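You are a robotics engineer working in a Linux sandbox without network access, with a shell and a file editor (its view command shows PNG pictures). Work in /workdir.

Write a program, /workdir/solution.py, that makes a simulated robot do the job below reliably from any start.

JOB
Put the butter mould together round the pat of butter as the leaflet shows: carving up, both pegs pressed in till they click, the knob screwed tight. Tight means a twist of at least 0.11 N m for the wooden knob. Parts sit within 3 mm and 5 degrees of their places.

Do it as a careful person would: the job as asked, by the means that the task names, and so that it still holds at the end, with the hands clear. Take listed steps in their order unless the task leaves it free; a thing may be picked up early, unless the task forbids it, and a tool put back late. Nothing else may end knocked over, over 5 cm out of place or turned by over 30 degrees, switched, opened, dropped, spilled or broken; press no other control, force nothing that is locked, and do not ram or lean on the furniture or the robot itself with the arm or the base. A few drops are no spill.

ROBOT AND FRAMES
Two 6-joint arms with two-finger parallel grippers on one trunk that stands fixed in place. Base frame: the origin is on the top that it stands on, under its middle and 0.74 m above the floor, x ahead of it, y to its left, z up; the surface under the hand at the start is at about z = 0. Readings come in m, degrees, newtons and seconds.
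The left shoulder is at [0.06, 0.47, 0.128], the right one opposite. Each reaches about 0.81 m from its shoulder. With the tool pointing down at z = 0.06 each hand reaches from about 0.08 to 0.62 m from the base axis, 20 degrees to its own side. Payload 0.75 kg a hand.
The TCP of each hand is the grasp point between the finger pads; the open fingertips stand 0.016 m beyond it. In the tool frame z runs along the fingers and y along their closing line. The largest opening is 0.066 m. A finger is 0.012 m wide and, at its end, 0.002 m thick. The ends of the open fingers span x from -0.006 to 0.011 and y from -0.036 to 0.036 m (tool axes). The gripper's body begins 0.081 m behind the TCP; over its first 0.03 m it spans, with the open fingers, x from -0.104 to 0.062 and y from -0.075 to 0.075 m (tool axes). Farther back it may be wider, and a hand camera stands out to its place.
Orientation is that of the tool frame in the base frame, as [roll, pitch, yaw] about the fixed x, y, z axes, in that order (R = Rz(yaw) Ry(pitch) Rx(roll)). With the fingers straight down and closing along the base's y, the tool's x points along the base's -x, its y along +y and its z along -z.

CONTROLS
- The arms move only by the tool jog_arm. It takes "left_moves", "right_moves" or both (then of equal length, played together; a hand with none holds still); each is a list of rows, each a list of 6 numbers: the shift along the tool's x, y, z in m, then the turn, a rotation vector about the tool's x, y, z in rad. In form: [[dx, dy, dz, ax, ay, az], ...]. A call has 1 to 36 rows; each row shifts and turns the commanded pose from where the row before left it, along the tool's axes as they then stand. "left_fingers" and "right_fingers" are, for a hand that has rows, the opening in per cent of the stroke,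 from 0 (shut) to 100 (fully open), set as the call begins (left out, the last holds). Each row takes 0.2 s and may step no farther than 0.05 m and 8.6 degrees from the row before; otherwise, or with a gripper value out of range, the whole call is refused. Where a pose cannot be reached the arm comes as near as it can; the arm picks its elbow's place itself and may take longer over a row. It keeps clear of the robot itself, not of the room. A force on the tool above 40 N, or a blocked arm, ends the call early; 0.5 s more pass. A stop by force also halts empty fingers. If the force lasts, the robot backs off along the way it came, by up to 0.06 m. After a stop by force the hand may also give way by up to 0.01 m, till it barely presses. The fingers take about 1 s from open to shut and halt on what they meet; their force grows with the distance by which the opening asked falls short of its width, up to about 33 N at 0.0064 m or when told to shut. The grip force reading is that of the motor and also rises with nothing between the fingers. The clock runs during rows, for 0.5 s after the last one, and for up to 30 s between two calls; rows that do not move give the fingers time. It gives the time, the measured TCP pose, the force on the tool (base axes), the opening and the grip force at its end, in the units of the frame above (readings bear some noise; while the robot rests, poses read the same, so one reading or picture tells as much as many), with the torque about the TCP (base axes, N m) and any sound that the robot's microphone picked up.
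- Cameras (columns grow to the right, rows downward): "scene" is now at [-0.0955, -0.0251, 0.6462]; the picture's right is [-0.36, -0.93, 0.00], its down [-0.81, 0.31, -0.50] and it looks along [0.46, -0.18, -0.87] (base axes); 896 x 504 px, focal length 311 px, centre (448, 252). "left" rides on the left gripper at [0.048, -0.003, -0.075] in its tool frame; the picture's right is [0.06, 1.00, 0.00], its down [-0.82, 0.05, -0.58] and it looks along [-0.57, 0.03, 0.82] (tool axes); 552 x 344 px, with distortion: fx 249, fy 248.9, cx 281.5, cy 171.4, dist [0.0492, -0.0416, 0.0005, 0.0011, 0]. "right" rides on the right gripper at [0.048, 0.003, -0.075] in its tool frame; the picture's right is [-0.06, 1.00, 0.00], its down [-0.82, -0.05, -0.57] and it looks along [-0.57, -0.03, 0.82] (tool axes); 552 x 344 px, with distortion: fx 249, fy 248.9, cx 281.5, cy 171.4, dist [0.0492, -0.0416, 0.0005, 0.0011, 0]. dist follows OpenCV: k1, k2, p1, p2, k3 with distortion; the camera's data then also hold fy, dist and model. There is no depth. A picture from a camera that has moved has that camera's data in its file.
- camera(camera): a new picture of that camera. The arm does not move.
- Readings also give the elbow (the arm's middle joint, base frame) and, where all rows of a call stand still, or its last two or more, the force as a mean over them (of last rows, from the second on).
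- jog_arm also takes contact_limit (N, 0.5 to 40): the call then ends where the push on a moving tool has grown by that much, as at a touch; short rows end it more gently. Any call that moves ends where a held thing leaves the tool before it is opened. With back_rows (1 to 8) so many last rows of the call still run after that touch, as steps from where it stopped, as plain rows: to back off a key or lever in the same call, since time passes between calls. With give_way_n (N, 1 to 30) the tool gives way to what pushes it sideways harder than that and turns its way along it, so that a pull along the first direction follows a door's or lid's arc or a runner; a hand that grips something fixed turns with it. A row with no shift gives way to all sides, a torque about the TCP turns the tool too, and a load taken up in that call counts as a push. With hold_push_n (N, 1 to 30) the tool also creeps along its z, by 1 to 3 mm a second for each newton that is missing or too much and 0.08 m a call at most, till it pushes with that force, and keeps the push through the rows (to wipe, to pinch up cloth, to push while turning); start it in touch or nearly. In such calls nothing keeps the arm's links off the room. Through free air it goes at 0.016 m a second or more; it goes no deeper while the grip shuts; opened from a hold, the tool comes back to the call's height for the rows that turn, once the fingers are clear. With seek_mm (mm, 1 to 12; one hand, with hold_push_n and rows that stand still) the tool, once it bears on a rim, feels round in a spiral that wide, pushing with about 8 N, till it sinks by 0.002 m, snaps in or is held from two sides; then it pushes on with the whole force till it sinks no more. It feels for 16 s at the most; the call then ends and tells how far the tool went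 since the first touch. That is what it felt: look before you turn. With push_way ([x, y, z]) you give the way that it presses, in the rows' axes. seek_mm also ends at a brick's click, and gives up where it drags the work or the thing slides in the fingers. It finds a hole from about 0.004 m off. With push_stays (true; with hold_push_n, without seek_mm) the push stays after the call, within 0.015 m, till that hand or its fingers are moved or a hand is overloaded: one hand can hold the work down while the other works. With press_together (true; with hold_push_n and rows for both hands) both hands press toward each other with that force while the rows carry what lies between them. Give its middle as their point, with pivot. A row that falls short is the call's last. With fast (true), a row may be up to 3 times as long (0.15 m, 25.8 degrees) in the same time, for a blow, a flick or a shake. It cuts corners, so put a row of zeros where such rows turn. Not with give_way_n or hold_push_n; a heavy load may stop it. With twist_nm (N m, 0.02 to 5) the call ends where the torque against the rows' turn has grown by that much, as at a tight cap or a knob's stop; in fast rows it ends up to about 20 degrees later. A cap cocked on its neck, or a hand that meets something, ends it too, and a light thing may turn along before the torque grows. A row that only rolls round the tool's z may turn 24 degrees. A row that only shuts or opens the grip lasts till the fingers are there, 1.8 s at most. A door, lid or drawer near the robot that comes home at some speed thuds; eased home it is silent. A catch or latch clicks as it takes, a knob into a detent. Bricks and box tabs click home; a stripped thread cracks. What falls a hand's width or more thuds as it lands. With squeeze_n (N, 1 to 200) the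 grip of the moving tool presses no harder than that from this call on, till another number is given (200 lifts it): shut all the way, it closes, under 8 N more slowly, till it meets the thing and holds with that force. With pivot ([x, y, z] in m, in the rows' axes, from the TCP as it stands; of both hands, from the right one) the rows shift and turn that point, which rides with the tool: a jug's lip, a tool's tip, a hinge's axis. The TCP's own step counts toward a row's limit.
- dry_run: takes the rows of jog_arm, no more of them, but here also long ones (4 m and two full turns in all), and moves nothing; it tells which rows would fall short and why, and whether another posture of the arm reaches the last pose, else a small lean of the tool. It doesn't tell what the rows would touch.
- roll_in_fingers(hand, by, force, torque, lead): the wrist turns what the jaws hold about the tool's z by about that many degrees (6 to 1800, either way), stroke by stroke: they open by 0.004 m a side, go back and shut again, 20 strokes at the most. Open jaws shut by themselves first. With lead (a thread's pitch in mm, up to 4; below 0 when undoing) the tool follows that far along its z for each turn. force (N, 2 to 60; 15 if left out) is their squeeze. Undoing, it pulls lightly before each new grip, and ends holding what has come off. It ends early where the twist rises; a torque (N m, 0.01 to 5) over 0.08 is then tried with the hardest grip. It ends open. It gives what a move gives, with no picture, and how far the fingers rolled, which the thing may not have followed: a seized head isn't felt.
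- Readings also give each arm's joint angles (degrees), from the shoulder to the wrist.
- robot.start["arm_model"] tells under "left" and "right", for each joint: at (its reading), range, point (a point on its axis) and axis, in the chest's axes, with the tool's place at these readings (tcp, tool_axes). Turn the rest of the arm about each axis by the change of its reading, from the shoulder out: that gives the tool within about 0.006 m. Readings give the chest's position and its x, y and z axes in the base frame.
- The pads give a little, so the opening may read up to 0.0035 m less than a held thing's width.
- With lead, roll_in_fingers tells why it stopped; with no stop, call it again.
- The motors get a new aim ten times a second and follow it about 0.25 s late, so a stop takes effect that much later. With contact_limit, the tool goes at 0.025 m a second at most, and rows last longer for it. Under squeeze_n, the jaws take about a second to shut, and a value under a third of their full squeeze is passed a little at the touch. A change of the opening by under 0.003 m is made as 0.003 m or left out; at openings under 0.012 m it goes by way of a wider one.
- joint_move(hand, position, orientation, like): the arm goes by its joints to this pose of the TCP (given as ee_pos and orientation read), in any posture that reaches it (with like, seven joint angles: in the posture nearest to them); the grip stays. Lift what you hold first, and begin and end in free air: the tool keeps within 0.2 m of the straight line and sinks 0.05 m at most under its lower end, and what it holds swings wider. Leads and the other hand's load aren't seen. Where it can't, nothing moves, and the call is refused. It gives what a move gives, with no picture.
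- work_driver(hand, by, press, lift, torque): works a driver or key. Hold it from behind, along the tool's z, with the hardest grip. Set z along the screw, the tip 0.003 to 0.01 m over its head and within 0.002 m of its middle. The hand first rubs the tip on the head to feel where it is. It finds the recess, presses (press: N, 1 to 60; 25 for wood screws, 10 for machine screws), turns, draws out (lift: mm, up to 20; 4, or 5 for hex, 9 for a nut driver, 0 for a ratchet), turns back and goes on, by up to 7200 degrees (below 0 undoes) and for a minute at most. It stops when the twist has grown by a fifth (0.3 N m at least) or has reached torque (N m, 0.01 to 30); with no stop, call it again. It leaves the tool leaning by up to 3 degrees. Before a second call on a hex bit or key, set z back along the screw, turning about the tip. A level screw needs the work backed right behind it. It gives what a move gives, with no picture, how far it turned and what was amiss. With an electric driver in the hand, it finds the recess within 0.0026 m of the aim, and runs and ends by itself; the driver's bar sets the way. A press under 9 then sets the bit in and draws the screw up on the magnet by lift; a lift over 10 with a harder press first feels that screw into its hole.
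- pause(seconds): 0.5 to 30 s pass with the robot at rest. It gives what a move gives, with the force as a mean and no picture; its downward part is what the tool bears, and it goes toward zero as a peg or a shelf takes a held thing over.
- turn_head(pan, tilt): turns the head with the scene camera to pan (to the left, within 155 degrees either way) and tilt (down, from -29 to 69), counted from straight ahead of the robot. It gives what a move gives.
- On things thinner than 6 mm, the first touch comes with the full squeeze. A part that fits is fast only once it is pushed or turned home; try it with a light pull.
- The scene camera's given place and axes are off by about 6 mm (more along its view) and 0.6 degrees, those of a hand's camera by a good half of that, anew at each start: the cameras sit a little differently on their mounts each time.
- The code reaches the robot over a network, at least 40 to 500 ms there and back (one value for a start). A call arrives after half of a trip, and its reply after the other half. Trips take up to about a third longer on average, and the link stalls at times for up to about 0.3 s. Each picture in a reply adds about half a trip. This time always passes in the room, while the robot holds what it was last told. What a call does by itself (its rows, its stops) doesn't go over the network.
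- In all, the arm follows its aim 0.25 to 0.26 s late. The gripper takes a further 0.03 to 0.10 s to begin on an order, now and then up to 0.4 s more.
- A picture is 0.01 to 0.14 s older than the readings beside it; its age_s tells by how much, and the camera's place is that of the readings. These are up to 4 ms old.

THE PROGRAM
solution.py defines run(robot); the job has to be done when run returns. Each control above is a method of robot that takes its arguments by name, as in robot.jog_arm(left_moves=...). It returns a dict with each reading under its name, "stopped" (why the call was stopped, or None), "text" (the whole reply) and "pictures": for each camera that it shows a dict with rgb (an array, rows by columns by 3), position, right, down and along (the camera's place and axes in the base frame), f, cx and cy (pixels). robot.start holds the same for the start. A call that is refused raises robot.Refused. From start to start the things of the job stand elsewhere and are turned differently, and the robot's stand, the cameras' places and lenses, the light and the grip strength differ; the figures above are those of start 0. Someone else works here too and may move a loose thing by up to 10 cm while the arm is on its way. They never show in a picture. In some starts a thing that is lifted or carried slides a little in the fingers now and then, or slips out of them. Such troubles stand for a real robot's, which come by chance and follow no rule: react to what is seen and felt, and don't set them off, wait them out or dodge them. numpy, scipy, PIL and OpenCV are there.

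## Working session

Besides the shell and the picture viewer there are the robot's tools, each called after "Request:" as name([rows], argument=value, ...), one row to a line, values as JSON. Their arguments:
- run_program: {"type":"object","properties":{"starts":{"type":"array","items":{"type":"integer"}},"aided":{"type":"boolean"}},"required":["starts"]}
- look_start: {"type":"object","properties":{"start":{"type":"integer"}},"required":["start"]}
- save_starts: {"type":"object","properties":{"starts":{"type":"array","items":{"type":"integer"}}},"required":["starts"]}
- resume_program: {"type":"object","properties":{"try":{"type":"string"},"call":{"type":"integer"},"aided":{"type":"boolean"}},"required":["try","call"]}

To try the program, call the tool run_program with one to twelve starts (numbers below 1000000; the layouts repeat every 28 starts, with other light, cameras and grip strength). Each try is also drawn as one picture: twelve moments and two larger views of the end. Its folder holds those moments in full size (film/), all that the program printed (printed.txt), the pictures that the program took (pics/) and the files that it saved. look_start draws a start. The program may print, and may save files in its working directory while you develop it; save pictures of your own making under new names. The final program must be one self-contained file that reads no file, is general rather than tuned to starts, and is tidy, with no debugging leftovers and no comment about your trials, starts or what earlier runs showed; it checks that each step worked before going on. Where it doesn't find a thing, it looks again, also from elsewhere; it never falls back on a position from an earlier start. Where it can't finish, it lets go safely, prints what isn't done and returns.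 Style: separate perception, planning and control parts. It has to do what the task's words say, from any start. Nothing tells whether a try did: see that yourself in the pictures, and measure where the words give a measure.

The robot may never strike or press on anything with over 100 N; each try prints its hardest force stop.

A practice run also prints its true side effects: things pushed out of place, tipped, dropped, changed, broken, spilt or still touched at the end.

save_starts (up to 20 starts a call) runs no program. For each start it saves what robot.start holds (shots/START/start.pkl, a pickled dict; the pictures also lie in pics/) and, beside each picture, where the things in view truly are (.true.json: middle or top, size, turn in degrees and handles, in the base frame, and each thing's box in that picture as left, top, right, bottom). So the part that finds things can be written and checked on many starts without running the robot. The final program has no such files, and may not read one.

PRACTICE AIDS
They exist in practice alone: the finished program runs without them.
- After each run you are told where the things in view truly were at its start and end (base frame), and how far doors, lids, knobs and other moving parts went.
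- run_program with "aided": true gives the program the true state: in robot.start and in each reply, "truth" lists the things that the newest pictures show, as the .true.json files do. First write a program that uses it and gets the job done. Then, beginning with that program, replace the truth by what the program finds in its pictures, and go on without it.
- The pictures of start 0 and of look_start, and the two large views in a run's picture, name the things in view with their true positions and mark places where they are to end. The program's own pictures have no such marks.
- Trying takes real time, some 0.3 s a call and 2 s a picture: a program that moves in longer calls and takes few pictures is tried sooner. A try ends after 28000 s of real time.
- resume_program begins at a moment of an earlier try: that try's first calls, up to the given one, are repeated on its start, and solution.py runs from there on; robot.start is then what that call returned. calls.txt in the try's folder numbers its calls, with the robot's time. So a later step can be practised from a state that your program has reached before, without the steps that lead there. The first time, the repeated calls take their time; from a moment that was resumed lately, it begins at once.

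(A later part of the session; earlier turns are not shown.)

```bash
cd /workdir; cat src/h_job.py
```

```text
class Mover:
    """Moves the arms about, takes parts, passes them on and lets them go."""

    def __init__(self, world, arms, observer, planner):
        self.world, self.arms, self.observer, self.planner = world, arms, observer, planner

    def go(self, arm, goal, **options):
        """Goes through free air; an idle arm that is in the way moves off first."""
        other, (points, room) = self.planner.other(arm), self.planner.load(arm)
        if not other.part and clearance(carry(goal, points), room, self.planner.beside(arm)) < 0.015:
            self.park(other)
        arm.follow(self.planner.path(arm, goal), **options)

    def park(self, arm):
        goal = frame(np.diag([-1.0, 1, -1]), [0.3, arm.kinematics.shoulder[1], 0.27])
        if apart(arm.tool, goal)[0] < 0.03:
            return
        if self.world.board is None:
            arm.anchor()
            arm.follow(np.linspace(arm.kinematics.solve(arm.tool), arm.kinematics.solve(goal), 10))
        else:
            self.go(arm, goal)

    def seek(self, part, survey):
        """Looks for a lost part from close by, where the scene's picture hints at it."""
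        spot, seeds = self.observer.hint(survey, part)
        pictures, self.planner.unseen = [], [(SOMEWHERE, frame(position=spot))]
        try:
            for arm, view in self.planner.lookouts(spot):
                self.park(self.planner.other(arm))
                self.go(arm, view, opening=FULL_OPENING)
                pictures.append(arm.look())
            for arm in self.arms:
                self.park(arm)
        finally:
            self.planner.unseen = []
        if pictures:
            self.observer.search(part, spot, seeds, survey.picture, pictures)

    def aim(self, arm, part, grasp):
        tool = self.planner.pick(arm, part, grasp)[1]
        if tool is None:
            raise Trouble(f"the {part.kind} cannot be gripped as planned")
        return tool

    def approach(self, arm, part, grasp):
        """Brings the open fingers round a part; returns the pose that they were sent to."""
        self.go(arm, self.planner.view(arm, part.pose[:3, 3], self.aim(arm, part, grasp)), opening=grasp.opening)
        guesses = None if part.propped else rests_near(part.shape, part.pose, self.world.board)
        self.observer.spot(arm, part, 16 * MM, guesses)
        hold = inverse(part.pose) @ self.aim(arm, part, grasp)
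        self.go(arm, backed(part.pose @ hold, 0.035))
        for back in (0.012, 0):
            self.observer.spot(arm, part, 6 * MM)
            arm.settle(backed(part.pose @ hold, back), spread([1, 1, 2] if back else [0.8, 0.8, 1.2], 0.5), 3)
        return part.pose @ hold

    def shut(self, arm, part, grasp, tool, squeeze=FULL_SQUEEZE):
        """Shuts the fingers on the part; `tool` is the pose that they were sent to."""
        arm.part, arm.grip = part, inverse(arm.tool) @ part.pose
        arm.taken = Grasp(inverse(part.pose) @ tool @ inverse(grasp.skew), grasp.width)
        arm.fingers(0, squeeze_n=BUTTER_SQUEEZE if part.kind == "butter" else squeeze)
        dbg("shut", arm.opening / MM, "miss", difference(inverse(arm.grip), arm.taken.tool) / spread(1, 1))
        if not arm.holds():
            arm.part = None
            part.doubts += part.holder is None
            arm.fingers(grasp.opening)
            raise Trouble(f"the fingers did not close on the {part.kind} as they should")
        part.holder, part.doubts = arm, 0

    def fetch(self, arm, part, grasp):
        """Takes a part from where it lies and lifts it clear."""
        part.failed.append((arm, grasp))
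        self.shut(arm, part, grasp, self.approach(arm, part, grasp))
        arm.reach(shifted(arm.tool, Z * (self.planner.lift_of(part, part.pose) + 0.01)))
        part.propped = False
        if not arm.holds():
            raise Trouble(f"the {part.kind} did not stay in the fingers")
        part.failed.clear()
        self.observer.in_hand(arm)

    def let_go(self, arm):
        part = arm.part
        arm.trace([arm.tool])
        part.pose = arm.tool @ arm.grip
        arm.fingers(FULL_OPENING if part.kind == "butter" else arm.taken.release)
        part.holder = None if part.holder is arm else part.holder
        arm.part = None
        arm.reach(backed(arm.tool, 0.035))

    def recover(self, arm):
        """After a mishap: finds out whether the hand still holds its part, and draws it clear."""
        arm.wait(1.5)
        part = arm.part
        if part and not arm.holds():
            arm.part = None
            part.holder = next((other for other in self.arms if other.part is part), None)
            if part.holder is None:
                part.lose(arm.tool @ arm.grip)
        if arm.part and part.seat is not None:
            self.let_go(arm)
        elif arm.part:
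            arm.reach(shifted(arm.tool, Z * self.planner.lift_of(part, arm.tool @ arm.grip)), 3 * MM)
            part.propped = False
        elif hand_clearance(arm.tool, arm.opening, self.planner.obstacles() + self.planner.beside(arm), 0.05) < 0.05:
            arm.reach(backed(arm.tool, 0.035))

    def hand_over(self, giver, taker, grasp):
        part = giver.part
        pose = self.planner.meeting(giver, giver.grasp(), taker, grasp)[1]
        if pose is None:
            raise Trouble(f"the {part.kind} cannot be passed on")
        self.go(giver, pose @ inverse(giver.grip))
        self.observer.in_hand(giver, 8 * MM)
        part.pose = giver.tool @ giver.grip
        self.go(taker, backed(part.pose @ grasp.tool, 0.06), opening=grasp.opening + 6 * MM)
        for reach, back in ((12 * MM, 0.025), (5 * MM, 0)):
            self.observer.spot(taker, part, reach)
            taker.settle(backed(part.pose @ grasp.tool, back), spread(1.2, 0.5), 3)
        self.shut(taker, part, grasp, part.pose @ grasp.tool)
        self.let_go(giver)
        if not taker.holds():
            raise Trouble(f"the {part.kind} did not stay in the fingers")
        self.park(giver)
        self.observer.in_hand(taker, 6 * MM)

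    def put_down(self, arm, stop):
        """Stands the held part on the table."""
        tool = self.planner.pick(arm, arm.part, arm.grasp(), stop)[1]
        stop = stop if tool is None else tool @ arm.grip
        self.go(arm, shifted(stop, Z * 0.025) @ inverse(arm.grip))
        self.observer.in_hand(arm, 8 * MM)
        arm.reach(shifted(stop, -Z * 2 * MM) @ inverse(arm.grip), 3 * MM)
        dbg("put down", difference(arm.tool @ arm.grip, stop) / spread(1, 1))
        self.let_go(arm)

    def give_up(self, arm):
        """Sets down whatever the hand holds, on free ground if it gets there."""
        with contextlib.suppress(Trouble):
            stops = self.planner.free_spots(arm.part, (arm.tool @ arm.grip)[:3, :3])
            stop = next((stop for stop in stops if strain(arm, stop @ inverse(arm.grip)) < 6), None)
            if stop is not None:
                self.go(arm, shifted(stop, Z * 0.025) @ inverse(arm.grip))
        points, room = self.planner.load(arm)
        things, drop = self.planner.obstacles(), 0
        while clearance(carry(shifted(arm.tool, -Z * drop), points), 0 * room, things) > 0:
            drop += MM
        arm.reach(shifted(arm.tool, -Z * drop), 3 * MM)
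        self.let_go(arm)


class Fitter:
    """Brings a held part into its place in the mould. Places are poses in the base's frame."""

    def __init__(self, world, observer, planner, mover):
        self.world, self.observer, self.planner, self.mover = world, observer, planner, mover

    def standing(self, arm, place):
        """The held part's pose in its place's frame."""
        return inverse(self.world.base.pose @ place) @ arm.tool @ arm.grip

    def tool_for(self, arm, place, pose):
        return self.world.base.pose @ place @ pose @ inverse(arm.grip)

    def sight(self, arm, place, slack=3 * MM):
        if not arm.holds():
            raise Trouble(f"the {arm.part.kind} did not stay in the fingers")
        self.observer.sight(arm, self.planner.other(arm), slack)
        dbg("stands", difference(self.standing(arm, place), np.eye(4)) / spread(1, 1))
        return self.standing(arm, place)

    def hover(self, arm, seat):
        """Brings the held part over its seat and the free arm's camera to it; returns the part's place."""
        planner, part = self.planner, arm.part
        place = planner.put(arm, part, arm.grasp(), seat)[1]
        if place is None:
            raise Trouble(f"the {part.kind} cannot be put in as it is held")
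        poses = [frame(position=Z * ENTRY[part.kind]), np.eye(4)]
        for mouth in MOUTHS[part.kind][:1]:
            poses[:0] = [mouth.pose(planner.corners(arm, inverse(arm.grip), place, mouth)[0][1], 0)]
        if part.kind == "knob":
            poses += [at(0, 0, 0, yaw) for yaw in span(SWEEP, 35)]
        tools = [self.tool_for(arm, place, pose) for pose in poses]
        self.mover.go(arm, shifted(tools[0], Z * HOVER))
        self.mover.go(planner.other(arm), planner.watch(arm, tools), opening=FULL_OPENING)
        self.sight(arm, place, 12 * MM)
        return place

    def feed(self, arm, place, poses, step=1.5):
        """Takes the held part slowly through poses in its place's frame."""
        tools = [self.tool_for(arm, place, pose) for pose in poses]
        arm.trace([tool for a, b in zip(tools, tools[1:]) for tool in line(a, b, step * MM, 1.5 * DEG)])

    def enter(self, arm, place, mouth):
        """Feeds the held part into an opening, corner first."""
        signs = self.planner.corners(arm, inverse(arm.grip), place, mouth)[0][1]
        for dip, inset in ((2, 1), (2.4, 1.4), (2.4, 0.7), (3, 1), (1.5, 1.4), (3, 1.8)):
            arm.reach(self.tool_for(arm, place, mouth.pose(signs, -5 * MM, 1, -inset)), 3 * MM)
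            self.sight(arm, place)
            for depth, within in ((-3, spread([1.2, 1.2, 1.5], 0.6)), (dip, spread([1.8, 1.8, 0.8], 1))):
                start = mouth.pose(signs, depth * MM, 1, -inset)
                arm.settle(self.tool_for(arm, place, start), within, 3)
            for poses, corners in zip(mouth.way_in(signs, dip * MM), ([signs], mouth.choices)):
                self.feed(arm, place, [start] + poses)
                start, standing = poses[-1], self.sight(arm, place)
                sunk = min(mouth.sunk(corner, standing) for corner in corners)
                wanted = min(mouth.sunk(signs, start), mouth.deepest(arm.grip))
                dbg("sunk", sunk / MM, "of", wanted / MM)
                if sunk < max(0.45 * wanted, wanted - 4.5 * MM):
                    break
            else:
                return
            arm.trim = np.zeros(6)
            arm.reach(shifted(arm.tool, Z * (mouth.sunk(signs, standing) + 5 * MM)), 3 * MM)
        raise Trouble(f"the {arm.part.kind} finds no way in")

    def lay_on(self, arm, place):
        """Lowers the held part squarely on to its place."""
        arm.reach(self.tool_for(arm, place, at(0, 0, 8)), 3 * MM)
        self.sight(arm, place)
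        arm.settle(self.tool_for(arm, place, at(0, 0, 5)), spread([0.6, 0.6, 1.5], 0.5))
        self.feed(arm, place, [at(0, 0, 5), at(0, 0, -1.5)], 1)

    def drop_into(self, arm, place, rim, depth, lift):
        """Feeds the held peg straight into a hole; heights are over its place, in millimetres."""
        for x, y in [(0, 0), (0, 0), (1, 0), (-1, 0), (0, 1), (0, -1), (1, 1), (-1, -1)]:
            arm.reach(self.tool_for(arm, place, at(0, 0, rim + lift)), 3 * MM)
            self.sight(arm, place, 5 * MM)
            arm.settle(self.tool_for(arm, place, at(x, y, rim + 3.5)), spread([0.7, 0.7, 1.5], 0.5), 3)
            self.feed(arm, place, [at(x, y, rim + 3.5), at(x, y, rim - depth)])
            height = self.standing(arm, place)[2, 3] / MM
            dbg("peg", (x, y), difference(self.standing(arm, place), np.eye(4)) / spread(1, 1), arm.force)
            if height < rim - 0.45 * depth:
                return
        raise Trouble("the peg finds no way in")

    def press_home(self, arm, place):
        """Pushes on the peg's head with the shut fingertips till it clicks."""
        rotation, top = arm.tool[:3, :3], (self.world.base.pose @ place)[:3, 3]
        tips = np.array([FINGER_TIP, FINGER_HEEL]) * [1, 0, 1] @ rotation.T
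        head = frame(rotation, top - np.average(tips, 0, np.exp((tips[:, 2].min() - tips[:, 2]) / (1.5 * MM))))
        for _ in range(3):
            if arm.clicked():
                return
            arm.reach(shifted(head, Z * 0.025))
            arm.fingers(0)
            arm.settle(shifted(head, Z * 8 * MM), spread([1, 1, 1.5], 0.5))
            arm.reach(shifted(head, Z * 3.5 * MM), 2 * MM)
            for force in range(9, 31, 3):
                arm.press(shifted(head, Z * 3.5 * MM), [force - 4.5, force - 3, force - 1.5, force][2 * (force > 9):])
                dbg("press", force, arm.force, difference(arm.tool, head) / spread(1, 1), arm.heard)
                if arm.clicked():
                    break
            arm.reach(shifted(head, Z * 0.03))
        if not arm.clicked():
            raise Trouble("the peg does not click")

    def stroke(self, arm, place, height, start, end, orbit=0):
        """The tool poses that turn the knob from one angle to another, clockwise from above for a growing one."""
        angles = np.linspace(start, end, int(abs(end - start) / 8) + 2)[1:]
        return [self.tool_for(arm, place, at(orbit * np.cos(angle / 20), orbit * np.sin(angle / 20), height, -angle))
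                for angle in angles]

    def catch_thread(self, arm, place):
        """Starts the held knob on its stud, and pulls lightly to see the plate come along."""
        knob, plate, angle = arm.part, self.world.of_kind("plate")[0], 0
        for orbit in (0, 1.5, 2.5, 1.5):
            arm.trace(self.stroke(arm, place, 14, angle, -SWEEP))
            self.sight(arm, place)
            arm.settle(self.tool_for(arm, place, at(0, 0, 9, SWEEP)), spread([0.7, 0.7, 1.5], 0.5), 3)
            self.feed(arm, place, [at(0, 0, 9, SWEEP), at(0, 0, 4, SWEEP)], 1)
            arm.screw(self.stroke(arm, place, 3, -SWEEP, SWEEP, orbit), 1.5)
            knob.seat, angle = place, SWEEP
            arm.reach(self.tool_for(arm, place, at(0, 0, 14, -angle)), 2 * MM)
            dbg("lifted", difference(self.standing(arm, place), np.eye(4)) / spread(1, 1))
            if self.observer.risen(plate, 10 * MM):
                return self.feed(arm, place, [at(0, 0, 14, -angle), at(0, 0, 3, -angle)])
            knob.seat = None
        raise Trouble("the knob does not catch its thread")

    def spin(self, arm, place, height, idle):
        """Turns the knob for one stroke or till it is snug, which it returns; notes the twists of free turning."""
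        for angle in range(-SWEEP, SWEEP, SWEEP // 2):
            if arm.screw(self.stroke(arm, place, height, angle, angle + SWEEP // 2), twist_nm=SNUG) or arm.twist > SNUG:
                return True
            idle.append(arm.twist)
        return False

    def wrench(self, arm, place, height, idle):
        """Turns the snug knob on in small steps, till it has twice taken a tight twist; returns the twists."""
        twists = [0, 0]
        for angle in range(-SWEEP, 48 - SWEEP, 6):
            if sorted(twists)[-2] < TIGHT:
                arm.screw(self.stroke(arm, place, height, angle, angle + 6))
                twists.append(arm.twist - np.median(idle))
        dbg("twists", np.array(twists), "idle", np.array(idle))
        return sorted(twists)

    def tighten(self):
        """Screws the started knob down stroke by stroke, till it is tight."""
        knob, grasp = self.world.of_kind("knob")[0], grasps_of("knob")[0]
        arm = min(self.planner.arms, key=lambda arm: self.planner.pick(arm, knob, grasp)[0])
        self.mover.park(self.planner.other(arm))
        tool = self.mover.approach(arm, knob, grasp)
        place = inverse(self.world.base.pose) @ tool @ inverse(grasp.tool)
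        proud = np.clip((place[2, 3] - knob.seat[2, 3]) / MM, 0, 5)
        squeeze, idle, snug = SCREWING_SQUEEZE, [0.04], False
        for count in range(16):
            arm.grip, height = inverse(grasp.tool), -min(0.85 * count, proud)
            arm.fingers(grasp.width + 9 * MM)
            angle = -np.arctan2(*self.standing(arm, place)[1::-1, 0]) / DEG
            arm.trace(self.stroke(arm, place, height, angle, -SWEEP))
            self.mover.shut(arm, knob, grasp, tool, squeeze)
            arm.grip = inverse(grasp.tool)
            dbg("stroke", count, snug, angle, proud, arm.opening / MM, self.standing(arm, place)[:3, 3] / MM)
            if not snug:
                snug = self.spin(arm, place, height, idle)
                continue
            twists = self.wrench(arm, place, height, idle)
            if twists[-2] >= TIGHT:
                self.mover.let_go(arm)
                return self.check(arm, knob, knob.seat)
            snug = twists[-3] > SNUG / 2
            squeeze = FULL_SQUEEZE if snug else squeeze
        raise Trouble("the knob does not get tight")

    def check(self, arm, part, place):
        """Makes sure that a part that has been let go sits in its place, looking from afar if need be."""
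        for again in (False, True):
            if again:
                self.mover.go(arm, self.planner.view(arm, part.pose[:3, 3]), opening=FULL_OPENING)
            try:
                part.pose = self.observer.inspect(arm, self.planner.other(arm), part, place)
            except Trouble:
                continue
            seat = inverse(self.world.base.pose) @ part.pose
            corners = box_points(part.shape.bounds, 1)[1::2]
            miss = np.abs(carry(seat, corners) - carry(place, corners)).max(0)
            dbg("SEATED", part.kind, difference(seat, place) / spread(1, 1), miss / MM)
            if np.all(miss < np.array(SEATED.get(part.kind, (3, 3, 3.5))) * MM):
                part.seat = seat if part.kind == "butter" else place
                part.pose = self.world.base.pose @ part.seat
                return
        raise Trouble(f"the {part.kind} does not sit in its place")

    def fit(self, arm, seat):
        part = arm.part
        place = self.hover(arm, seat)
        arm.heard = ""
        for mouth in MOUTHS[part.kind]:
            self.enter(arm, place, mouth)
        if part.kind == "end":
            arm.reach(self.tool_for(arm, place, frame(position=Z * LET_GO["end"])), 3 * MM)
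        elif part.kind == "butter":
            self.lay_on(arm, place)
        elif part.kind == "peg":
            self.drop_into(arm, place, 81, 8, 6)
            self.drop_into(arm, place, 13, 10, 32)
        elif part.kind == "knob":
            self.catch_thread(arm, place)
        part.propped = True
        self.mover.let_go(arm)
        if part.kind == "peg":
            self.press_home(arm, place)
        if part.kind != "knob":
            self.check(arm, part, place)


class Job:
    """Takes the steps of the leaflet in turn."""

    STEPS = ["block", "butter", "side", "side", "end", "end", "yoke", "yoke", "peg", "peg", "plate", "knob"]
    ATTEMPTS = 8

    # Tilt, lean and spin of the hand for the views that calibrate an arm.
    CALIBRATION_VIEWS = [(15, 0, 0), (35, -20, 50), (5, 20, 110), (30, 22, -50), (10, -22, -110), (45, 0, 0),
                         (0, 0, 50), (25, 0, -25)]

    def __init__(self, robot):
        self.robot, self.world = robot, World()
        self.arms = [Arm(robot, "left"), Arm(robot, "right")]
        self.observer, self.planner = Observer(self.world, self.arms), Planner(self.world, self.arms)
        self.mover = Mover(self.world, self.arms, self.observer, self.planner)
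        self.fitter = Fitter(self.world, self.observer, self.planner, self.mover)

    def survey(self):
        """Looks over the table, from other places too as long as a part is missing; returns the first look."""
        for arm in self.arms:
            self.mover.park(arm)
        surveys = []
        for pan in (0, 25, -25):
            self.robot.turn_head(pan=pan, tilt=58)
            surveys.append(self.observer.scene(self.robot.camera(camera="scene")["pictures"]["scene"]))
            self.observer.take_stock(surveys[-1])
            if all(part.pose is not None or part.doubts > 1 for part in self.world.parts):
                break
        return surveys[0]

    def locate(self, kind):
        """Finds out where the parts lie, and returns those of this kind that are still to be seated."""
        survey, parts = self.survey(), [part for part in self.world.of_kind(kind) if part.seat is None]
        for part in self.world.loose():
            if part.pose is None and (part in parts or not part.sought):
                self.mover.seek(part, survey)
        if any(part.pose is None and len(part.sought) < 2 for part in parts) or all(p.pose is None for p in parts):
            raise Trouble(f"the {kind} is nowhere to be seen")
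        parts = [part for part in parts if part.pose is not None]
        for part in parts:
            part.backdrop = Backdrop(survey.picture, part)
        return parts

    def calibrate(self):
        """Learns each arm's errors from views of the base, which must stay where it is meanwhile."""
        world, start = self.world, self.robot.start
        for arm in self.arms:
            self.mover.park(arm)
            arm.calibration = Calibration(arm.name, arm.kinematics)
        world.forget()
        self.survey()
        if world.base.pose is None:
            raise Trouble("the base is nowhere to be seen")
        surveyed = world.base.pose = levelled(world.base.pose, BASE_TOP)
        for arm in self.arms:
            arm.calibration.fit_mount(start["pictures"][arm.name], start[arm.name + "_opening"])
            for view in self.CALIBRATION_VIEWS:
                goal = aimed(arm, world.base.pose[:3, 3], *view, 0.26)
                if strain(arm, goal) < 6 and len(arm.calibration.views) < 6:
                    self.mover.go(arm, goal)
                    self.observer.calibration_view(arm, surveyed)
            self.mover.park(arm)
        calibrated = world.base.pose
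        world.move_all(calibrated @ inverse(surveyed))
        self.survey()
        if world.base.pose is not calibrated or min(len(arm.calibration.views) for arm in self.arms) < 3:
            raise Trouble("the hands' cameras do not see the base where it was")

    def take(self, kind):
        """Gets a part into the hand that will seat it; returns that arm and the seat."""
        for _ in range(3):
            parts = [arm.part for arm in self.arms if arm.part]
            if parts and self.world.base.doubts:
                self.survey()
            parts = parts or self.locate(kind)
            route = self.planner.route(parts, self.world.open_seats(kind))
            if route.part is None:
                for part in parts:
                    if part.holder is not None:
                        self.mover.give_up(part.holder)
                    part.lose(part.pose)
                raise Trouble(f"the hands cannot bring the {kind} to its place")
            dbg("ROUTE", kind, route.cost, *[f"{a.name} {g.tool[2, 2]:.2f}" for a, g in route.holds], route.stop is not None)
            arm, grasp = route.holds[0]
            if not arm.part:
                self.mover.fetch(arm, route.part, grasp)
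            for taker, grasp in route.holds[1:]:
                self.mover.hand_over(arm, taker, grasp)
                arm = taker
            if route.stop is None:
                return arm, route.seat
            self.mover.put_down(arm, route.stop)
        raise Trouble(f"the {kind} does not get any nearer to its place")

    def seat(self, kind):
        if self.world.open_seats(kind):
            self.fitter.fit(*self.take(kind))
        if kind == "knob":
            self.fitter.tighten()

    def persist(self, action, *arguments):
        """Does something, and after a mishap takes it up afresh."""
        for attempt in range(self.ATTEMPTS):
            try:
                for arm in self.arms if attempt else ():
                    self.mover.recover(arm)
                return action(*arguments)
            except (Trouble, self.robot.Refused) as trouble:
                print(f"Mishap: {trouble}.")
                dbg("MISHAP", trouble)
        raise Trouble("too many mishaps")

    def clear_hands(self):
        for arm in self.arms:
            with contextlib.suppress(Trouble, self.robot.Refused):
                self.mover.recover(arm)
                if arm.part:
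                    self.mover.give_up(arm)
                self.mover.park(arm)

    def work(self):
        left = list(self.STEPS)
        with contextlib.suppress(Trouble):
            self.persist(self.calibrate)
            while left:
                self.persist(self.seat, left[0])
                dbg("DONE", left[0])
                left.pop(0)
        self.clear_hands()
        print(f"Not done: {', '.join(left)}." if left else "The mould is together and its knob is tight.")


def run(robot):
    Job(robot).work()
```

```bash
cd /workdir; cat src/f_planning.py
```

```text
# ======================================================================
# Planning
# ======================================================================

# Ways to grip: a point on the surface, the way in, the closing line, the width, how deep the
# fingertips go, how far the grip may shift along the edge and in what steps, and the largest lean.
GRIPS = {
    "block": [((0, 0, 0), -Z, Y, 59, 7, 36, 12, 50)],
    "butter": [((0, 0, 0), -Z, Y, 54, 21, 16, 8, 60)],
    "side": [((0, 0, 0), -Z, Y, 12, 9.5, 36, 18, 60)],
    "end": [((0, 0, 0), -Z, X, 8, 10.5, 22, 11, 60)],
    "yoke": [((0, 0, 0), -Z, X, 16, 11, 30, 15, 60)]
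    + [((8 * face, 0, -7), -face * X, Z, 14, 12, 28, 14, 40) for face in (1, -1)]
    + [((8 * face, 48 * leg, -27), -face * X, Y, 10, 12, 0, 1, 30) for face in (1, -1) for leg in (1, -1)],
    "peg": [((0, 0, 0), -Z, Y, 18, 14, 0, 1, 60)],
    "plate": [((0, 0, 0), -Z, Y, 58, 6.5, 36, 12, 50)],
    "knob": [((0, 0, 0), -Z, Y, 32, 15, 0, 1, 60)],
}

# The boxes by which a part that has come to lie awkwardly may be gripped from any side.
BODIES = {**{kind: SHAPES[kind].bounds for kind in ("block", "butter", "end", "plate")},
          "side": box(-90, 90, -6, 6, -62, 0), "yoke": box(-8, 8, -53, 53, -14, 0),
          "peg": box(-4, 4, -4, 4, -85, -15), "knob": box(-16, 16, -16, 16, -24, 0)}


class Mouth:
    """An opening without a lead-in, which a part enters corner first.

    The part comes leaning, so that one corner is lowest. That corner dips into the opening well inside
    its rim, slides against the walls and stays there while the part sinks and comes upright.
    """

    def __init__(self, height, depth, corner, lean, inset, beyond, sides=(1, -1)):
        self.height, self.depth, self.corner = height * MM, depth * MM, np.array(corner) * MM
        self.lean, self.inset, self.beyond = np.array(lean) * DEG, np.array(inset) * MM, np.array(beyond) * MM
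        self.choices = list(itertools.product((1, -1) if lean[1] else [1], sides if lean[0] else [1]))

    def pose(self, signs, depth, lean=1, pressed=-1):
        """The part's pose in its seat's frame, with the chosen corner so far below the rim.

        `pressed` is -1 with the corner at its inset from the walls, and 1 with the corner aimed beyond them.
        """
        corner = self.corner * [*signs, 1]
        rotation = turn(self.lean * [-signs[1], signs[0], signs[0] * signs[1]] * lean)
        aside = pressed * (self.beyond if pressed > 0 else self.inset)
        return frame(rotation, corner + np.r_[aside * signs, self.height - depth] - rotation @ corner)

    def way_in(self, signs, dip):
        """The poses that catch the dipped corner at the walls, and those that then take the part down."""
        caught = min(dip + 3 * MM, 0.7 * self.depth)
        return ([self.pose(signs, dip, 1, 1), self.pose(signs, caught, 0.8, 0.85)],
                [self.pose(signs, (caught + self.depth) / 2, 0.3, 0.5), self.pose(signs, self.depth, 0, 0)])

    def deepest(self, grip):
        """How deep the part can go before it is seated, or before fingers that hold it so meet the rim."""
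        tips = carry(inverse(grip), np.array([FINGER_TIP, FINGER_HEEL]))
        return min(self.height, tips[:, 2].min() - self.corner[2]) if self.corner.all() else self.height

    def sunk(self, signs, pose):
        """How far below the rim the corner is, with the part at this pose in its seat's frame."""
        return self.height + self.corner[2] - carry(pose, self.corner[None] * [*signs, 1])[0, 2]


# The openings on each part's way into its seat: the height over the seat at which the part meets the rim, how
# deep it then goes, its corner, its lean, the corner's inset from the walls and how far beyond them it is aimed.
MOUTHS = {
    "block": [Mouth(4, 5.5, (49.5, 29.5, -12), (4, 2.5, 0), (3, 3), (2.5, 2.5))],
    "butter": [],
    "side": [Mouth(10, 9.5, (30, 4, -72), (18, 3, 1), (3, 3), (3, 3), sides=[-1])],
    "end": [Mouth(62, 14, (4, 34.5, -62), (4, 18, -1.3), (2.5, 2.2), (2.5, 1.5))],
    "yoke": [Mouth(20, 7, (0, 43, -34), (9, 0, 0), (0, -3), (0, -3)),
             Mouth(8, 9.5, (8, 0, -14), (0, 10, 0), (2.5, 0), (2.5, 0))],
    "peg": [],
    "plate": [Mouth(14, 5, (49, 29, -12), (4, 2.5, 0), (2.5, 2.5), (1.5, 1.5))],
    "knob": [],
}

# How far above its seat a part is clear of the mould, and how much higher it waits.
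ENTRY = {"butter": 0, "peg": 81 * MM, "knob": 6 * MM, **{kind: ways[0].height for kind, ways in MOUTHS.items() if ways}}
HOVER = 16 * MM

# How far a part rises out of its rack, and how far above its seat it is let go.
RISE = {"end": 0.03, "peg": 0.05}
LET_GO = {"end": 2.5 * MM, "plate": 9 * MM, "peg": 4.5 * MM}

# How far a seated part's upper corners may be seen off their places, where that is not as for the boards.
SEATED = {"block": (3, 3, 2.5), "butter": (2.5, 2.5, 4.5), "peg": (4, 4, 4), "plate": (5, 5, 10),
          "knob": (5, 5, 5.5)}

# How far the hand turns either way from the middle of a screwing stroke, in degrees.
SWEEP = 140

RELAY_COST, HANDOVER_COST, FAILURE_COST = 8, 12, 2

# How far a hand's camera looks aside from the fingers' line to see just past their tips.
SIGHT = 21 * DEG


class Grasp:
    """The tool's pose in a part's frame, the part's width between the fingers and how wide they come.

    `caution` is the share of its usual room that the hand must have; by `skew` it comes turned about its pads.
    """

    def __init__(self, tool, width, gap=14 * MM, cost=0.0, caution=1.0, skew=(0, 0, 0)):
        self.tool, self.width, self.cost, self.caution = tool, width, cost, caution
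        self.skew = frame(turn(skew), PADS - turn(skew) @ PADS)
        self.opening = min(FULL_OPENING, width + gap)
        self.release = min(FULL_OPENING, width + 6 * MM)


class Route:
    """The (arm, grasp) pairs that hold a part in turn, to its seat or to a stop on the table."""

    def __init__(self, cost=np.inf, part=None, seat=None, holds=(), stop=None):
        self.cost, self.part, self.seat, self.holds, self.stop = cost, part, seat, holds, stop

    def __lt__(self, other):
        return self.cost < other.cost


def first(items):
    return items[0]


def grasp_by(kind, grip, shift, lean, side, price=0, share=1, gap=14, caution=1, skew=(0, 0, 0)):
    """A grasp by one of the ways to grip; `share` is the share of the usual depth that the fingertips go."""
    point, way, closing, width, depth, _, step, _ = grip
    z = turn(closing * lean) @ way
    rotation = np.array([np.cross(side * closing, z), side * closing, z]).T
    deep = share * depth - 3 * abs(np.sin(lean))
    tip = point + np.cross(closing, way) * shift + way * deep + (z - way * np.cos(lean)) * min(5, deep / 2)
    tool = frame(rotation, tip * MM - rotation @ (FINGER_END * [kind != "knob", 1, 1]))
    price += (lean / (35 * DEG)) ** 2 + (shift / (1.1 * step)) ** 2 + (kind == "yoke") * abs(point[1]) / 12
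    return Grasp(tool, width * MM, gap * MM, price, caution, skew)


@functools.lru_cache(None)
def grasps_of(kind):
    """The usual grasps of a kind of part, the best first."""
    found = [grasp_by(kind, grip, shift, lean, side) for grip in GRIPS[kind] for shift in span(*grip[5:7])
             for lean in span(grip[7], 10) * DEG for side in (1, -1)]
    return sorted(found, key=lambda grasp: grasp.cost)


def grips_round(bounds):
    """The ways to grip a box from every side."""
    middle, size = bounds.mean(0) / MM, np.ptp(bounds, axis=0) / MM
    for (way, closing, along), sign in itertools.product(itertools.permutations(range(3)), (1, -1)):
        if size[closing] * MM < FULL_OPENING - 3 * MM:
            reach = np.clip(size[along] / 2 - 10, 0, 56)
            yield (middle - sign * EYE[way] * size[way] / 2, sign * EYE[way], EYE[closing], size[closing],
                   min(size[way] - 2, 14), reach, reach / 2 + 1, 55)


@functools.lru_cache(None)
def odd_grasps_of(kind):
    """A random choice of grasps for awkward places: from any side, shallow, narrow, skewed or close to other things."""
    chance, found = np.random.default_rng(0), []
    for grips, price in ((GRIPS[kind], 1), (list(grips_round(BODIES[kind])), 2)):
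        for k in range(2500):
            grip = grips[k % len(grips)]
            shift, lean, twist, roll = chance.uniform(-1, 1, 4) * [grip[5], grip[7], 8, 6]
            shallow, narrow, bold, skewed = chance.random(4) * (chance.random(4) < 0.6)
            cost = price + 4 * shallow ** 2 + 2 * narrow + 7 * bold + skewed ** 2 * (twist ** 2 + roll ** 2) / 16
            found.append(grasp_by(kind, grip, shift, lean * DEG, chance.choice((1, -1)), cost, 1 - 0.45 * shallow,
                                  14 - 7 * narrow, 1 - bold, skewed * np.array([roll, 0, twist]) * DEG))
    return grasps_of(kind) + found


def clearance(points, room, things, far=0.03):
    """The least room that the points have to spare from the things."""
    least = far
    for shape, pose in things:
        local = (points - pose[:3, 3]) @ pose[:3, :3]
        near = ((local > shape.bounds[0] - far) & (local < shape.bounds[1] + far)).all(1)
        if near.any():
            least = min(least, (box_distance(local[near], shape.boxes) - room[near]).min())
    return least


def hand_clearance(tool, opening, things, far=0.03, caution=1.0):
    _, points, room = hand_model(round(opening, 3))
    return clearance(carry(tool, points), caution * room, things, far)


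def arm_at(arm, tool, opening):
    """The hand and the forearm as things that are in the way."""
    elbow, wrist, _ = arm.kinematics.chain(arm.kinematics.solve(tool))
    along = unit(elbow - wrist)
    across = unit(np.cross(along, Z))
    return [hand_at(tool, opening), (FOREARM, frame(np.array([along, across, np.cross(along, across)]).T, wrist))]


def backed(tool, distance):
    return shifted(tool, -tool[:3, 2] * distance)


def strain(arm, tool):
    """A cost for the arm's posture at this pose: high when stretched or twisted, infinite out of reach."""
    q = arm.calibration.read_angles(arm.kinematics.solve(tool))
    if not (arm.kinematics.within_limits(q) and arm.kinematics.solve(tool)[2] > Kinematics.LOW[2]):
        return np.inf
    shoulder, elbow, forearm, wrist, roll = q[1:] / DEG
    beyond = [(shoulder - 60) / 4, (60 - elbow) / 25, (46 - elbow) / 6, (35 - wrist) / 15, (wrist - 112) / 4]
    return (np.maximum(beyond, 0) ** 2).sum() + (forearm / 70) ** 2 + (roll / 200) ** 2


def crowding(room):
    return np.inf if room < 0.5 * MM else (2 * MM / room) ** 1.5


def aimed(arm, target, tilt, lean, spin, distance):
    """A tool pose whose camera looks at the target past the fingertips; angles from the arm's own line."""
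    toward = target - arm.kinematics.shoulder
    rotation = (turn(Z * np.arctan2(toward[1], toward[0])) @ turn(-Y * tilt * DEG) @ turn(X * lean * DEG)
                @ np.diag([-1.0, 1, -1]) @ turn(Z * spin * DEG))
    return looking(arm, rotation, target, distance)


def looking(arm, rotation, target, distance):
    sight = arm.calibration.mount[:3, 3] + distance * turn(-Y * SIGHT) @ Z
    return frame(rotation, target - rotation @ sight)


def travel(q, other):
    """About how far the hand moves between two postures."""
    return np.abs(q - other) @ [0.6, 0.6, 0.5, 0.25, 0.25, 0.12]


def postures_between(q, other):
    return list(np.linspace(q, other, int(travel(q, other) / 0.015) + 2)[1:-1])


def detour(start, end, free):
    """Postures round what blocks the straight way, from random trees that grow at both ends; None if there are none."""
    chance, trees = np.random.default_rng(0), ([[start]], [[end]])

    def linked(q, other):
        return all(map(free, postures_between(q, other)))

    for k in range(600):
        grown, other = trees[k % 2], trees[1 - k % 2]
        aim = start + (end - start) * chance.random() + chance.normal(size=6) * [15, 15, 20, 30, 25, 40] * DEG
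        branch = min(grown, key=lambda b: travel(b[-1], aim))
        q = branch[-1] + (aim - branch[-1]) * min(1, 0.15 / travel(branch[-1], aim))
        if free(q) and linked(branch[-1], q):
            grown.append(branch + [q])
            across = min(other, key=lambda b: travel(b[-1], q))
            if linked(q, across[-1]):
                corners, path = (grown[-1] + across[::-1])[::1 - 2 * (k % 2)], [start]
                while len(corners) > 1:
                    skip = next(n for n in range(len(corners) - 1, 0, -1) if n == 1 or linked(corners[0], corners[n]))
                    path += postures_between(corners[0], corners[skip]) + [corners[skip]]
                    corners = corners[skip:]
                return path
    return None


def doubt(information, arms):
    """How unsure a fit with this information leaves the points at the ends of the arms, above all in height."""
    covariance = np.linalg.inv(information + weights(spread([2, 2, 4], 2)))
    return np.sqrt(np.mean([np.diag(lever(arm) @ covariance @ lever(arm).T)[:3] @ [1, 1, 3] for arm in arms]))


class Planner:
    """Chooses arms, grasps and paths."""

    def __init__(self, world, arms):
        self.world, self.arms = world, arms
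        self.unseen = []

    def other(self, arm):
        return self.arms[arm is self.arms[0]]

    def obstacles(self, *but):
        return self.world.things(*but) + [TABLE, STANDS] + self.unseen

    def beside(self, arm):
        """The other arm and what it holds."""
        other = self.other(arm)
        held = [(other.part.shape, other.tool @ other.grip)] if other.part else []
        return arm_at(other, other.tool, other.opening) + held

    # ---- paths

    def load(self, arm, opening=None):
        """Points of the hand and of what it holds, in the tool's frame, with the room they need."""
        _, points, room = hand_model(round(arm.opening if opening is None else opening, 3))
        if arm.part is None:
            return points, room
        held = carry(arm.grip, arm.part.shape.skin)
        return np.r_[points, held], np.r_[room, np.zeros(len(held))]

    def raised(self, arm, q, height, points):
        """Postures from q upward till all the points are above the height."""
        path = [q]
        while len(path) < 30:
            tool = arm.kinematics.forward(path[-1])
            if carry(tool, points)[:, 2].min() >= height:
                break
            step = arm.kinematics.solve(shifted(tool, Z * 0.015))
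            if step[2] < min(path[-1][2], 45 * DEG) or step[4] > 115 * DEG:
                step = path[-1] - np.eye(6)[1] * 0.015 / np.linalg.norm(tool[:3, 3] - arm.kinematics.shoulder)
            path.append(step)
        return path

    def path(self, arm, goal):
        """Postures that take the arm and what it holds through free air to the goal."""
        points, room = self.load(arm)
        things = self.obstacles() + self.beside(arm)
        start, end = arm.kinematics.solve(arm.tool), arm.kinematics.solve(goal)
        ends = [(pose, clearance(carry(pose, points), room, things)) for pose in (arm.tool, goal)]

        def free(q):
< truncated lines 318-320 >
...return clearance(carry(tool, points), room, things) > needed - (0.02 - margin) / 3

        for margin in (0.02, 0.008):
            for height in (0, 0.09, 0.12, 0.15, 0.19, 0.24, 0.3):
                up, down = self.raised(arm, start, height, points), self.raised(arm, end, height, points)
                path = up + postures_between(up[-1], down[-1]) + down[::-1]
                if all(map(free, path)):
                    return path
            path = detour(start, end, lambda q: arm.kinematics.within_limits(q) and free(q))
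            if path:
                return path
        raise Trouble(f"the {arm.name} arm has no free path")

    def view(self, arm, target, like=None, distance=0.2):
        """A pose from which the arm's camera sees the target, turned as `like` if that can be."""
        poses = [aimed(arm, target, tilt, 0, spin, distance) for tilt in (0, 15, 30, 45)
                 for spin in range(-150, 151, 50)]
        if like is not None:
            poses.append(looking(arm, like[:3, :3], target, distance))
        things = self.obstacles()
        costs = [0.3 * strain(arm, pose) + (0 if like is None else 2 * apart(pose, like)[1]) for pose in poses]
        for k in np.argsort(costs):
            if np.isfinite(costs[k]) and hand_clearance(poses[k], FULL_OPENING, things) > 0.015:
                return poses[k]
        if distance > 0.3:
            raise Trouble(f"the {arm.name} arm cannot look there")
        return self.view(arm, target, like, distance + 0.04)

    def lookouts(self, target):
        """Some arms and poses from which their cameras see the target from different sides."""
        things, options = self.obstacles(), []
        for arm, tilt, lean, spin in itertools.product(self.arms, (-10, 5, 20, 35, 50), (0, 25, -25), span(100, 50)):
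            for distance in (0.25, 0.29):
                view = aimed(arm, target, tilt, lean, spin, distance)
                eye = (view @ arm.calibration.mount)[:3, 3] - target
                if eye[2] > 0.14 and strain(arm, view) < 5 and hand_clearance(view, FULL_OPENING, things) > 0.02:
                    options.append((eye, arm, view))
                    break
        chosen = sorted(options, key=lambda option: -unit(option[0])[2])[:1]
        while 0 < len(chosen) < 5:
            chosen.append(max(options, key=lambda one: min(np.linalg.norm(one[0] - other[0]) for other in chosen)))
        return sorted([option[1:] for option in chosen], key=lambda option: option[0].name)

    def watch(self, holder, tools):
        """A pose from which the free arm's camera best measures the held part on the mould, at the first tool pose."""
        arm, base, shape = self.other(holder), self.world.base, holder.part.shape
        pose, (mould, members) = tools[0] @ holder.grip, self.world.mould()
        feet = carry(pose, box_points(shape.bounds, 1)[::2])
        target = 0.3 * carry(pose, shape.bounds.mean(0)[None])[0] + 0.4 * feet.mean(0) + 0.3 * base.pose[:3, 3]
        holding = [thing for tool in tools + [shifted(tools[0], Z * 0.03)]
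                   for thing in arm_at(holder, tool, holder.opening)] + [(shape, pose)]
        obstacles, camera, options = self.obstacles(), copy.copy(arm.picture), []
        toward = target - arm.kinematics.shoulder
        for swing, slant, spin in itertools.product(span(60, 30), (35, 50, 65), span(180, 60)[1:]):
            rotation = (turn(Z * (np.arctan2(toward[1], toward[0]) + swing * DEG)) @ turn(-Y * slant * DEG)
                        @ np.diag([-1.0, 1, -1]) @ turn(Z * spin * DEG) @ turn(Y * SIGHT))
            for distance in (0.2, 0.24, 0.29):
                view = looking(arm, rotation, target, distance)
                cost = strain(arm, view)
                if (cost < 6 and hand_clearance(view, FULL_OPENING, holding) > 0.025
                        and hand_clearance(view, FULL_OPENING, obstacles) > 0.015):
                    options.append((cost, view))
                    break
        best, hidden = (np.inf, None), self.world.things(*members) + [hand_at(tools[0], holder.opening)]
        for cost, view in sorted(options, key=first)[:40]:
            camera.pose = view @ arm.calibration.mount
            unsure = [doubt(telling(camera, *thing, hidden + [other]), feet - thing[1][:3, 3])
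                      for thing, other in itertools.permutations([(shape, pose), (mould, base.pose)])]
            best = min(best, (np.hypot(*unsure) * (1 + cost / 20), view), key=first)
        dbg("watch", len(options), best[0] / MM)
        if best[1] is None:
            raise Trouble(f"the {arm.name} arm cannot watch")
        return best[1]

    # ---- grasps

    def lift_of(self, part, pose):
        """How far the part must rise from this pose to be clear of what is round it."""
        points, things = carry(pose, part.shape.skin), self.obstacles(part)
        return next((lift for lift in np.arange(0.015, 0.11, 0.005)
                     if clearance(points + Z * lift, 0 * points[:, 0], things) > 0.008), 0.11)

    def pick(self, arm, part, grasp, pose=None):
        """The cost of taking the part so, where it is or at the given pose, and the tool's pose for it."""
        pose = part.pose if pose is None else pose
        things, options = self.obstacles(part) + [(part.shape, pose)], []
        for alike in ALIKE[part.kind] if part.shape.profile is not None else ROUND[:1]:
            tool = pose @ alike @ grasp.tool @ grasp.skew
            if tool[2, 2] < -0.4 and abs(tool[2, 1]) < (0.75 if part.shape.profile is None else 0.35):
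                lifted = strain(arm, shifted(tool, Z * RISE.get(part.kind, 0.02)))
                options.append((max(strain(arm, tool), strain(arm, backed(tool, 0.035))) + 0.3 * lifted, tool))
        best = (np.inf, None)
        for cost, tool in sorted(options, key=first):
            if cost < best[0]:
                cost += crowding(min(hand_clearance(backed(tool, back), grasp.opening, things, caution=grasp.caution)
                                     for back in (0, 0.015, 0.035)))
                best = min(best, (cost, tool), key=first)
        return best

    def corners(self, arm, tool, place, mouth):
        """The corners with which a part, held with the tool so, can enter the mouth, with their costs; best first."""
        seat, options = self.world.base.pose @ place, []
        for signs in mouth.choices:
            pose = seat @ mouth.pose(signs, 0) @ tool
            cost = strain(arm, pose) + 0.5 * strain(arm, shifted(pose, Z * HOVER)) + 3 * (1 + pose[2, 2])
            options.append((cost, signs))
        return sorted(options)

    def put(self, arm, part, grasp, seat):
        """The cost of seating the part with this grasp, and the part's pose in the base's frame then."""
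        options = []
        for alike in ALIKE[part.kind]:
            tool = self.world.base.pose @ seat @ alike @ grasp.tool
            if tool[2, 2] < (-0.99 if part.kind == "knob" else -0.55) and np.isfinite(strain(arm, tool)):
                entries = [self.corners(arm, grasp.tool, seat @ alike, mouth)[0][0] for mouth in MOUTHS[part.kind]]
                entry = max(entries or [strain(arm, shifted(tool, Z * (ENTRY[part.kind] + HOVER)))])
                options.append((strain(arm, tool) + 0.5 * entry, tool, seat @ alike))
        best, things = (np.inf, None), self.obstacles(part)
        for cost, tool, place in sorted(options, key=first):
            if cost < best[0]:
                tool = shifted(tool, Z * LET_GO.get(part.kind, 0))
                cost += min(crowding(hand_clearance(tool, grasp.release, things) + MM), 100)
                best = min(best, (cost, place), key=first)
        return best

    def meeting(self, giver, given, taker, taken):
        """Where a part can pass from one grasp to the other: the cost and the part's pose."""
        way_a, way_b, best = given.tool[:3, 2], taken.tool[:3, 2], (np.inf, None)
        if not -0.45 < way_a @ way_b < 0.6 or apart(given.tool, taken.tool)[0] < 0.035:
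            return best
        room = hand_clearance(taken.tool, taken.opening, [hand_at(given.tool, given.opening)])
        if room < 0.008:
            return best
        across, down = unit(way_b - way_a), unit(way_a + way_b)
        local = np.array([np.cross(across, -down), across, -down]).T
        facing = turn(Z * np.pi * (taker.name == "left"))
        middle = (given.tool[:3, 3] + taken.tool[:3, 3]) / 2
        for x, tip, swing in itertools.product((0.22, 0.3), (0, 20, -20), (0, 20)):
            rotation = turn(-Y * swing * DEG) @ turn(X * tip * DEG) @ facing @ local.T
            pose = frame(rotation, np.array([x, 0, 0.22]) - rotation @ middle)
            cost = strain(giver, pose @ given.tool) + strain(taker, pose @ taken.tool) + 0.03 / room
            best = min(best, (cost, pose), key=first)
        return best

    def free_spots(self, part, lying=EYE):
        """Poses on level ground with room round them, in reach of both arms; the best first."""
        things = self.world.things(part)[1:] + [STANDS, (Solid(SHAPES["board"].boxes[1:]), self.world.board)]
        found, round_part = [], part.shape.profile is not None and lying is EYE
        for x, y, yaw in itertools.product(span(0.18, 0.02) + 0.32, span(0.3, 0.02),
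                                           [0] if round_part else range(0, 180 if lying is EYE else 360, 30)):
            pose = laid(part.shape, lying, yaw * DEG, [x, y, 0])
            corners = carry(pose, box_points(part.shape.bounds + [[-0.008], [0.008]], 0.03))
            ground = ground_height(corners, self.world.board)
            if np.ptp(ground) == 0:
                room = clearance(corners + Z * ground[0], 0 * ground, things, 0.04)
                if room > 0.012:
                    found.append((np.hypot(x - 0.1, 1.5 * y) - 5 * room, shifted(pose, Z * ground[0])))
        return [pose for _, pose in sorted(found, key=first)]

    # ---- routes

    def starts(self, part, pose=None, grasps=grasps_of):
        """The ways to take the part, as cost, arm and grasp; the best first."""
        if part.holder is not None and pose is None:
            return [(0, part.holder, part.holder.grasp())]
        options = [(self.pick(arm, part, grasp, pose)[0] + grasp.cost + FAILURE_COST * part.failures(arm, grasp),
                    arm, grasp) for arm in self.arms for grasp in grasps(part.kind)]
        return sorted([option for option in options if np.isfinite(option[0])], key=first)[:200]

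    def blocked(self, part, seat):
        """Whether another loose part is in the way of this one at the seat."""
        others = [(other.shape, other.pose) for other in self.world.of_kind(part.kind)
                  if other is not part and other.seat is None and other.pose is not None]
        points = carry(self.world.base.pose @ seat, part.shape.skin)
        return clearance(np.r_[points, points + Z * 0.03], np.zeros(2 * len(points)), others) < 6 * MM

    def direct(self, part, starts, seat):
        best = Route()
        for cost, arm, grasp in starts:
            if cost < best.cost:
                best = min(best, Route(cost + self.put(arm, part, grasp, seat)[0], part, seat, [(arm, grasp)]))
        return best

    def by_table(self, part, starts, seat):
        """One hand puts the part down upright, to be taken again."""
        best, stops = Route(), [] if part.kind in RACKED else self.free_spots(part)
        for stop in stops[:6] + stops[6::len(stops) // 12 + 1]:
            for alike in ALIKE[part.kind] if part.shape.profile is None else ROUND[:1]:
                cost, hold = min([(cost + self.pick(arm, part, grasp, stop @ alike)[0], (arm, grasp))
                                  for cost, arm, grasp in starts[:12]], key=first)
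                if cost + RELAY_COST < best.cost:
                    onward = self.direct(part, self.starts(part, stop @ alike), seat)
                    best = min(best, Route(cost + RELAY_COST + onward.cost, part, seat, [hold], stop @ alike))
            if best.cost < RELAY_COST + 6:
                break
        return best

    def by_hands(self, part, starts, seat):
        """The part goes from hand to hand, and back if need be."""
        ends = [(self.put(arm, part, g, seat)[0] + g.cost, arm, g) for arm in self.arms for g in grasps_of(part.kind)]
        pairs = [(a[0] + b[0], a[1:], b[1:]) for a in starts for b in ends if np.isfinite(b[0])]
        best = Route()
        for cost, one, last in sorted(pairs, key=first):
            if one[0] is not last[0] and cost + HANDOVER_COST < best.cost:
                best = min(best, Route(cost + HANDOVER_COST + self.meeting(*one, *last)[0], part, seat, [one, last]))
        for cost, one, last in sorted(pairs, key=first)[:400:8]:
            worth_it = one[0] is last[0] and cost + 2 * HANDOVER_COST < best.cost
            for grasp in grasps_of(part.kind)[::3] if worth_it else ():
                middle = self.other(one[0]), grasp
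                more = self.meeting(*one, *middle)[0]
                if np.isfinite(more):
                    more += self.meeting(*middle, *last)[0] + 2 * HANDOVER_COST
                    best = min(best, Route(cost + more, part, seat, [one, middle, last]))
        return best

    def by_turning_over(self, part, starts):
        """One hand lays the part on free ground, on another of its faces, from where the way on may be easier."""
        best = Route()
        for lying in (ON_X_FACE, ON_X_FACE.T, ON_Y_FACE, ON_Y_FACE.T) if starts else ():
            size = np.abs(lying) @ np.ptp(part.shape.bounds, axis=0)
            if size[2] < 1.5 * size[:2].min() and (part.propped or part.holder or lying[2] @ part.pose[2, :3] < 0.9):
                for stop in self.free_spots(part, lying)[:400:10]:
                    for cost, arm, grasp in starts[:40]:
                        if cost < best.cost:
                            cost += self.pick(arm, part, grasp, stop)[0]
                            best = min(best, Route(cost, part, None, [(arm, grasp)], stop))
        return best

    def route(self, parts, seats):
        """The cheapest way of one of the parts into one of the seats; its cost is infinite if there is none."""
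        best = Route()
        for grasps in (grasps_of, odd_grasps_of):
            starts = [self.starts(part, grasps=grasps) for part in parts]
            for way, price in ((self.direct, 0), (self.by_table, RELAY_COST), (self.by_hands, HANDOVER_COST)):
                for (part, options), seat in itertools.product(zip(parts, starts), seats):
                    if options and options[0][0] + price + 3 * (price > 0) < best.cost and not self.blocked(part, seat):
                        best = min(best, way(part, options, seat))
            if best.cost < 25:
                return best
        for part, options in zip(parts, starts) if not np.isfinite(best.cost) else ():
            best = min(best, self.by_turning_over(part, options))
        return best
```

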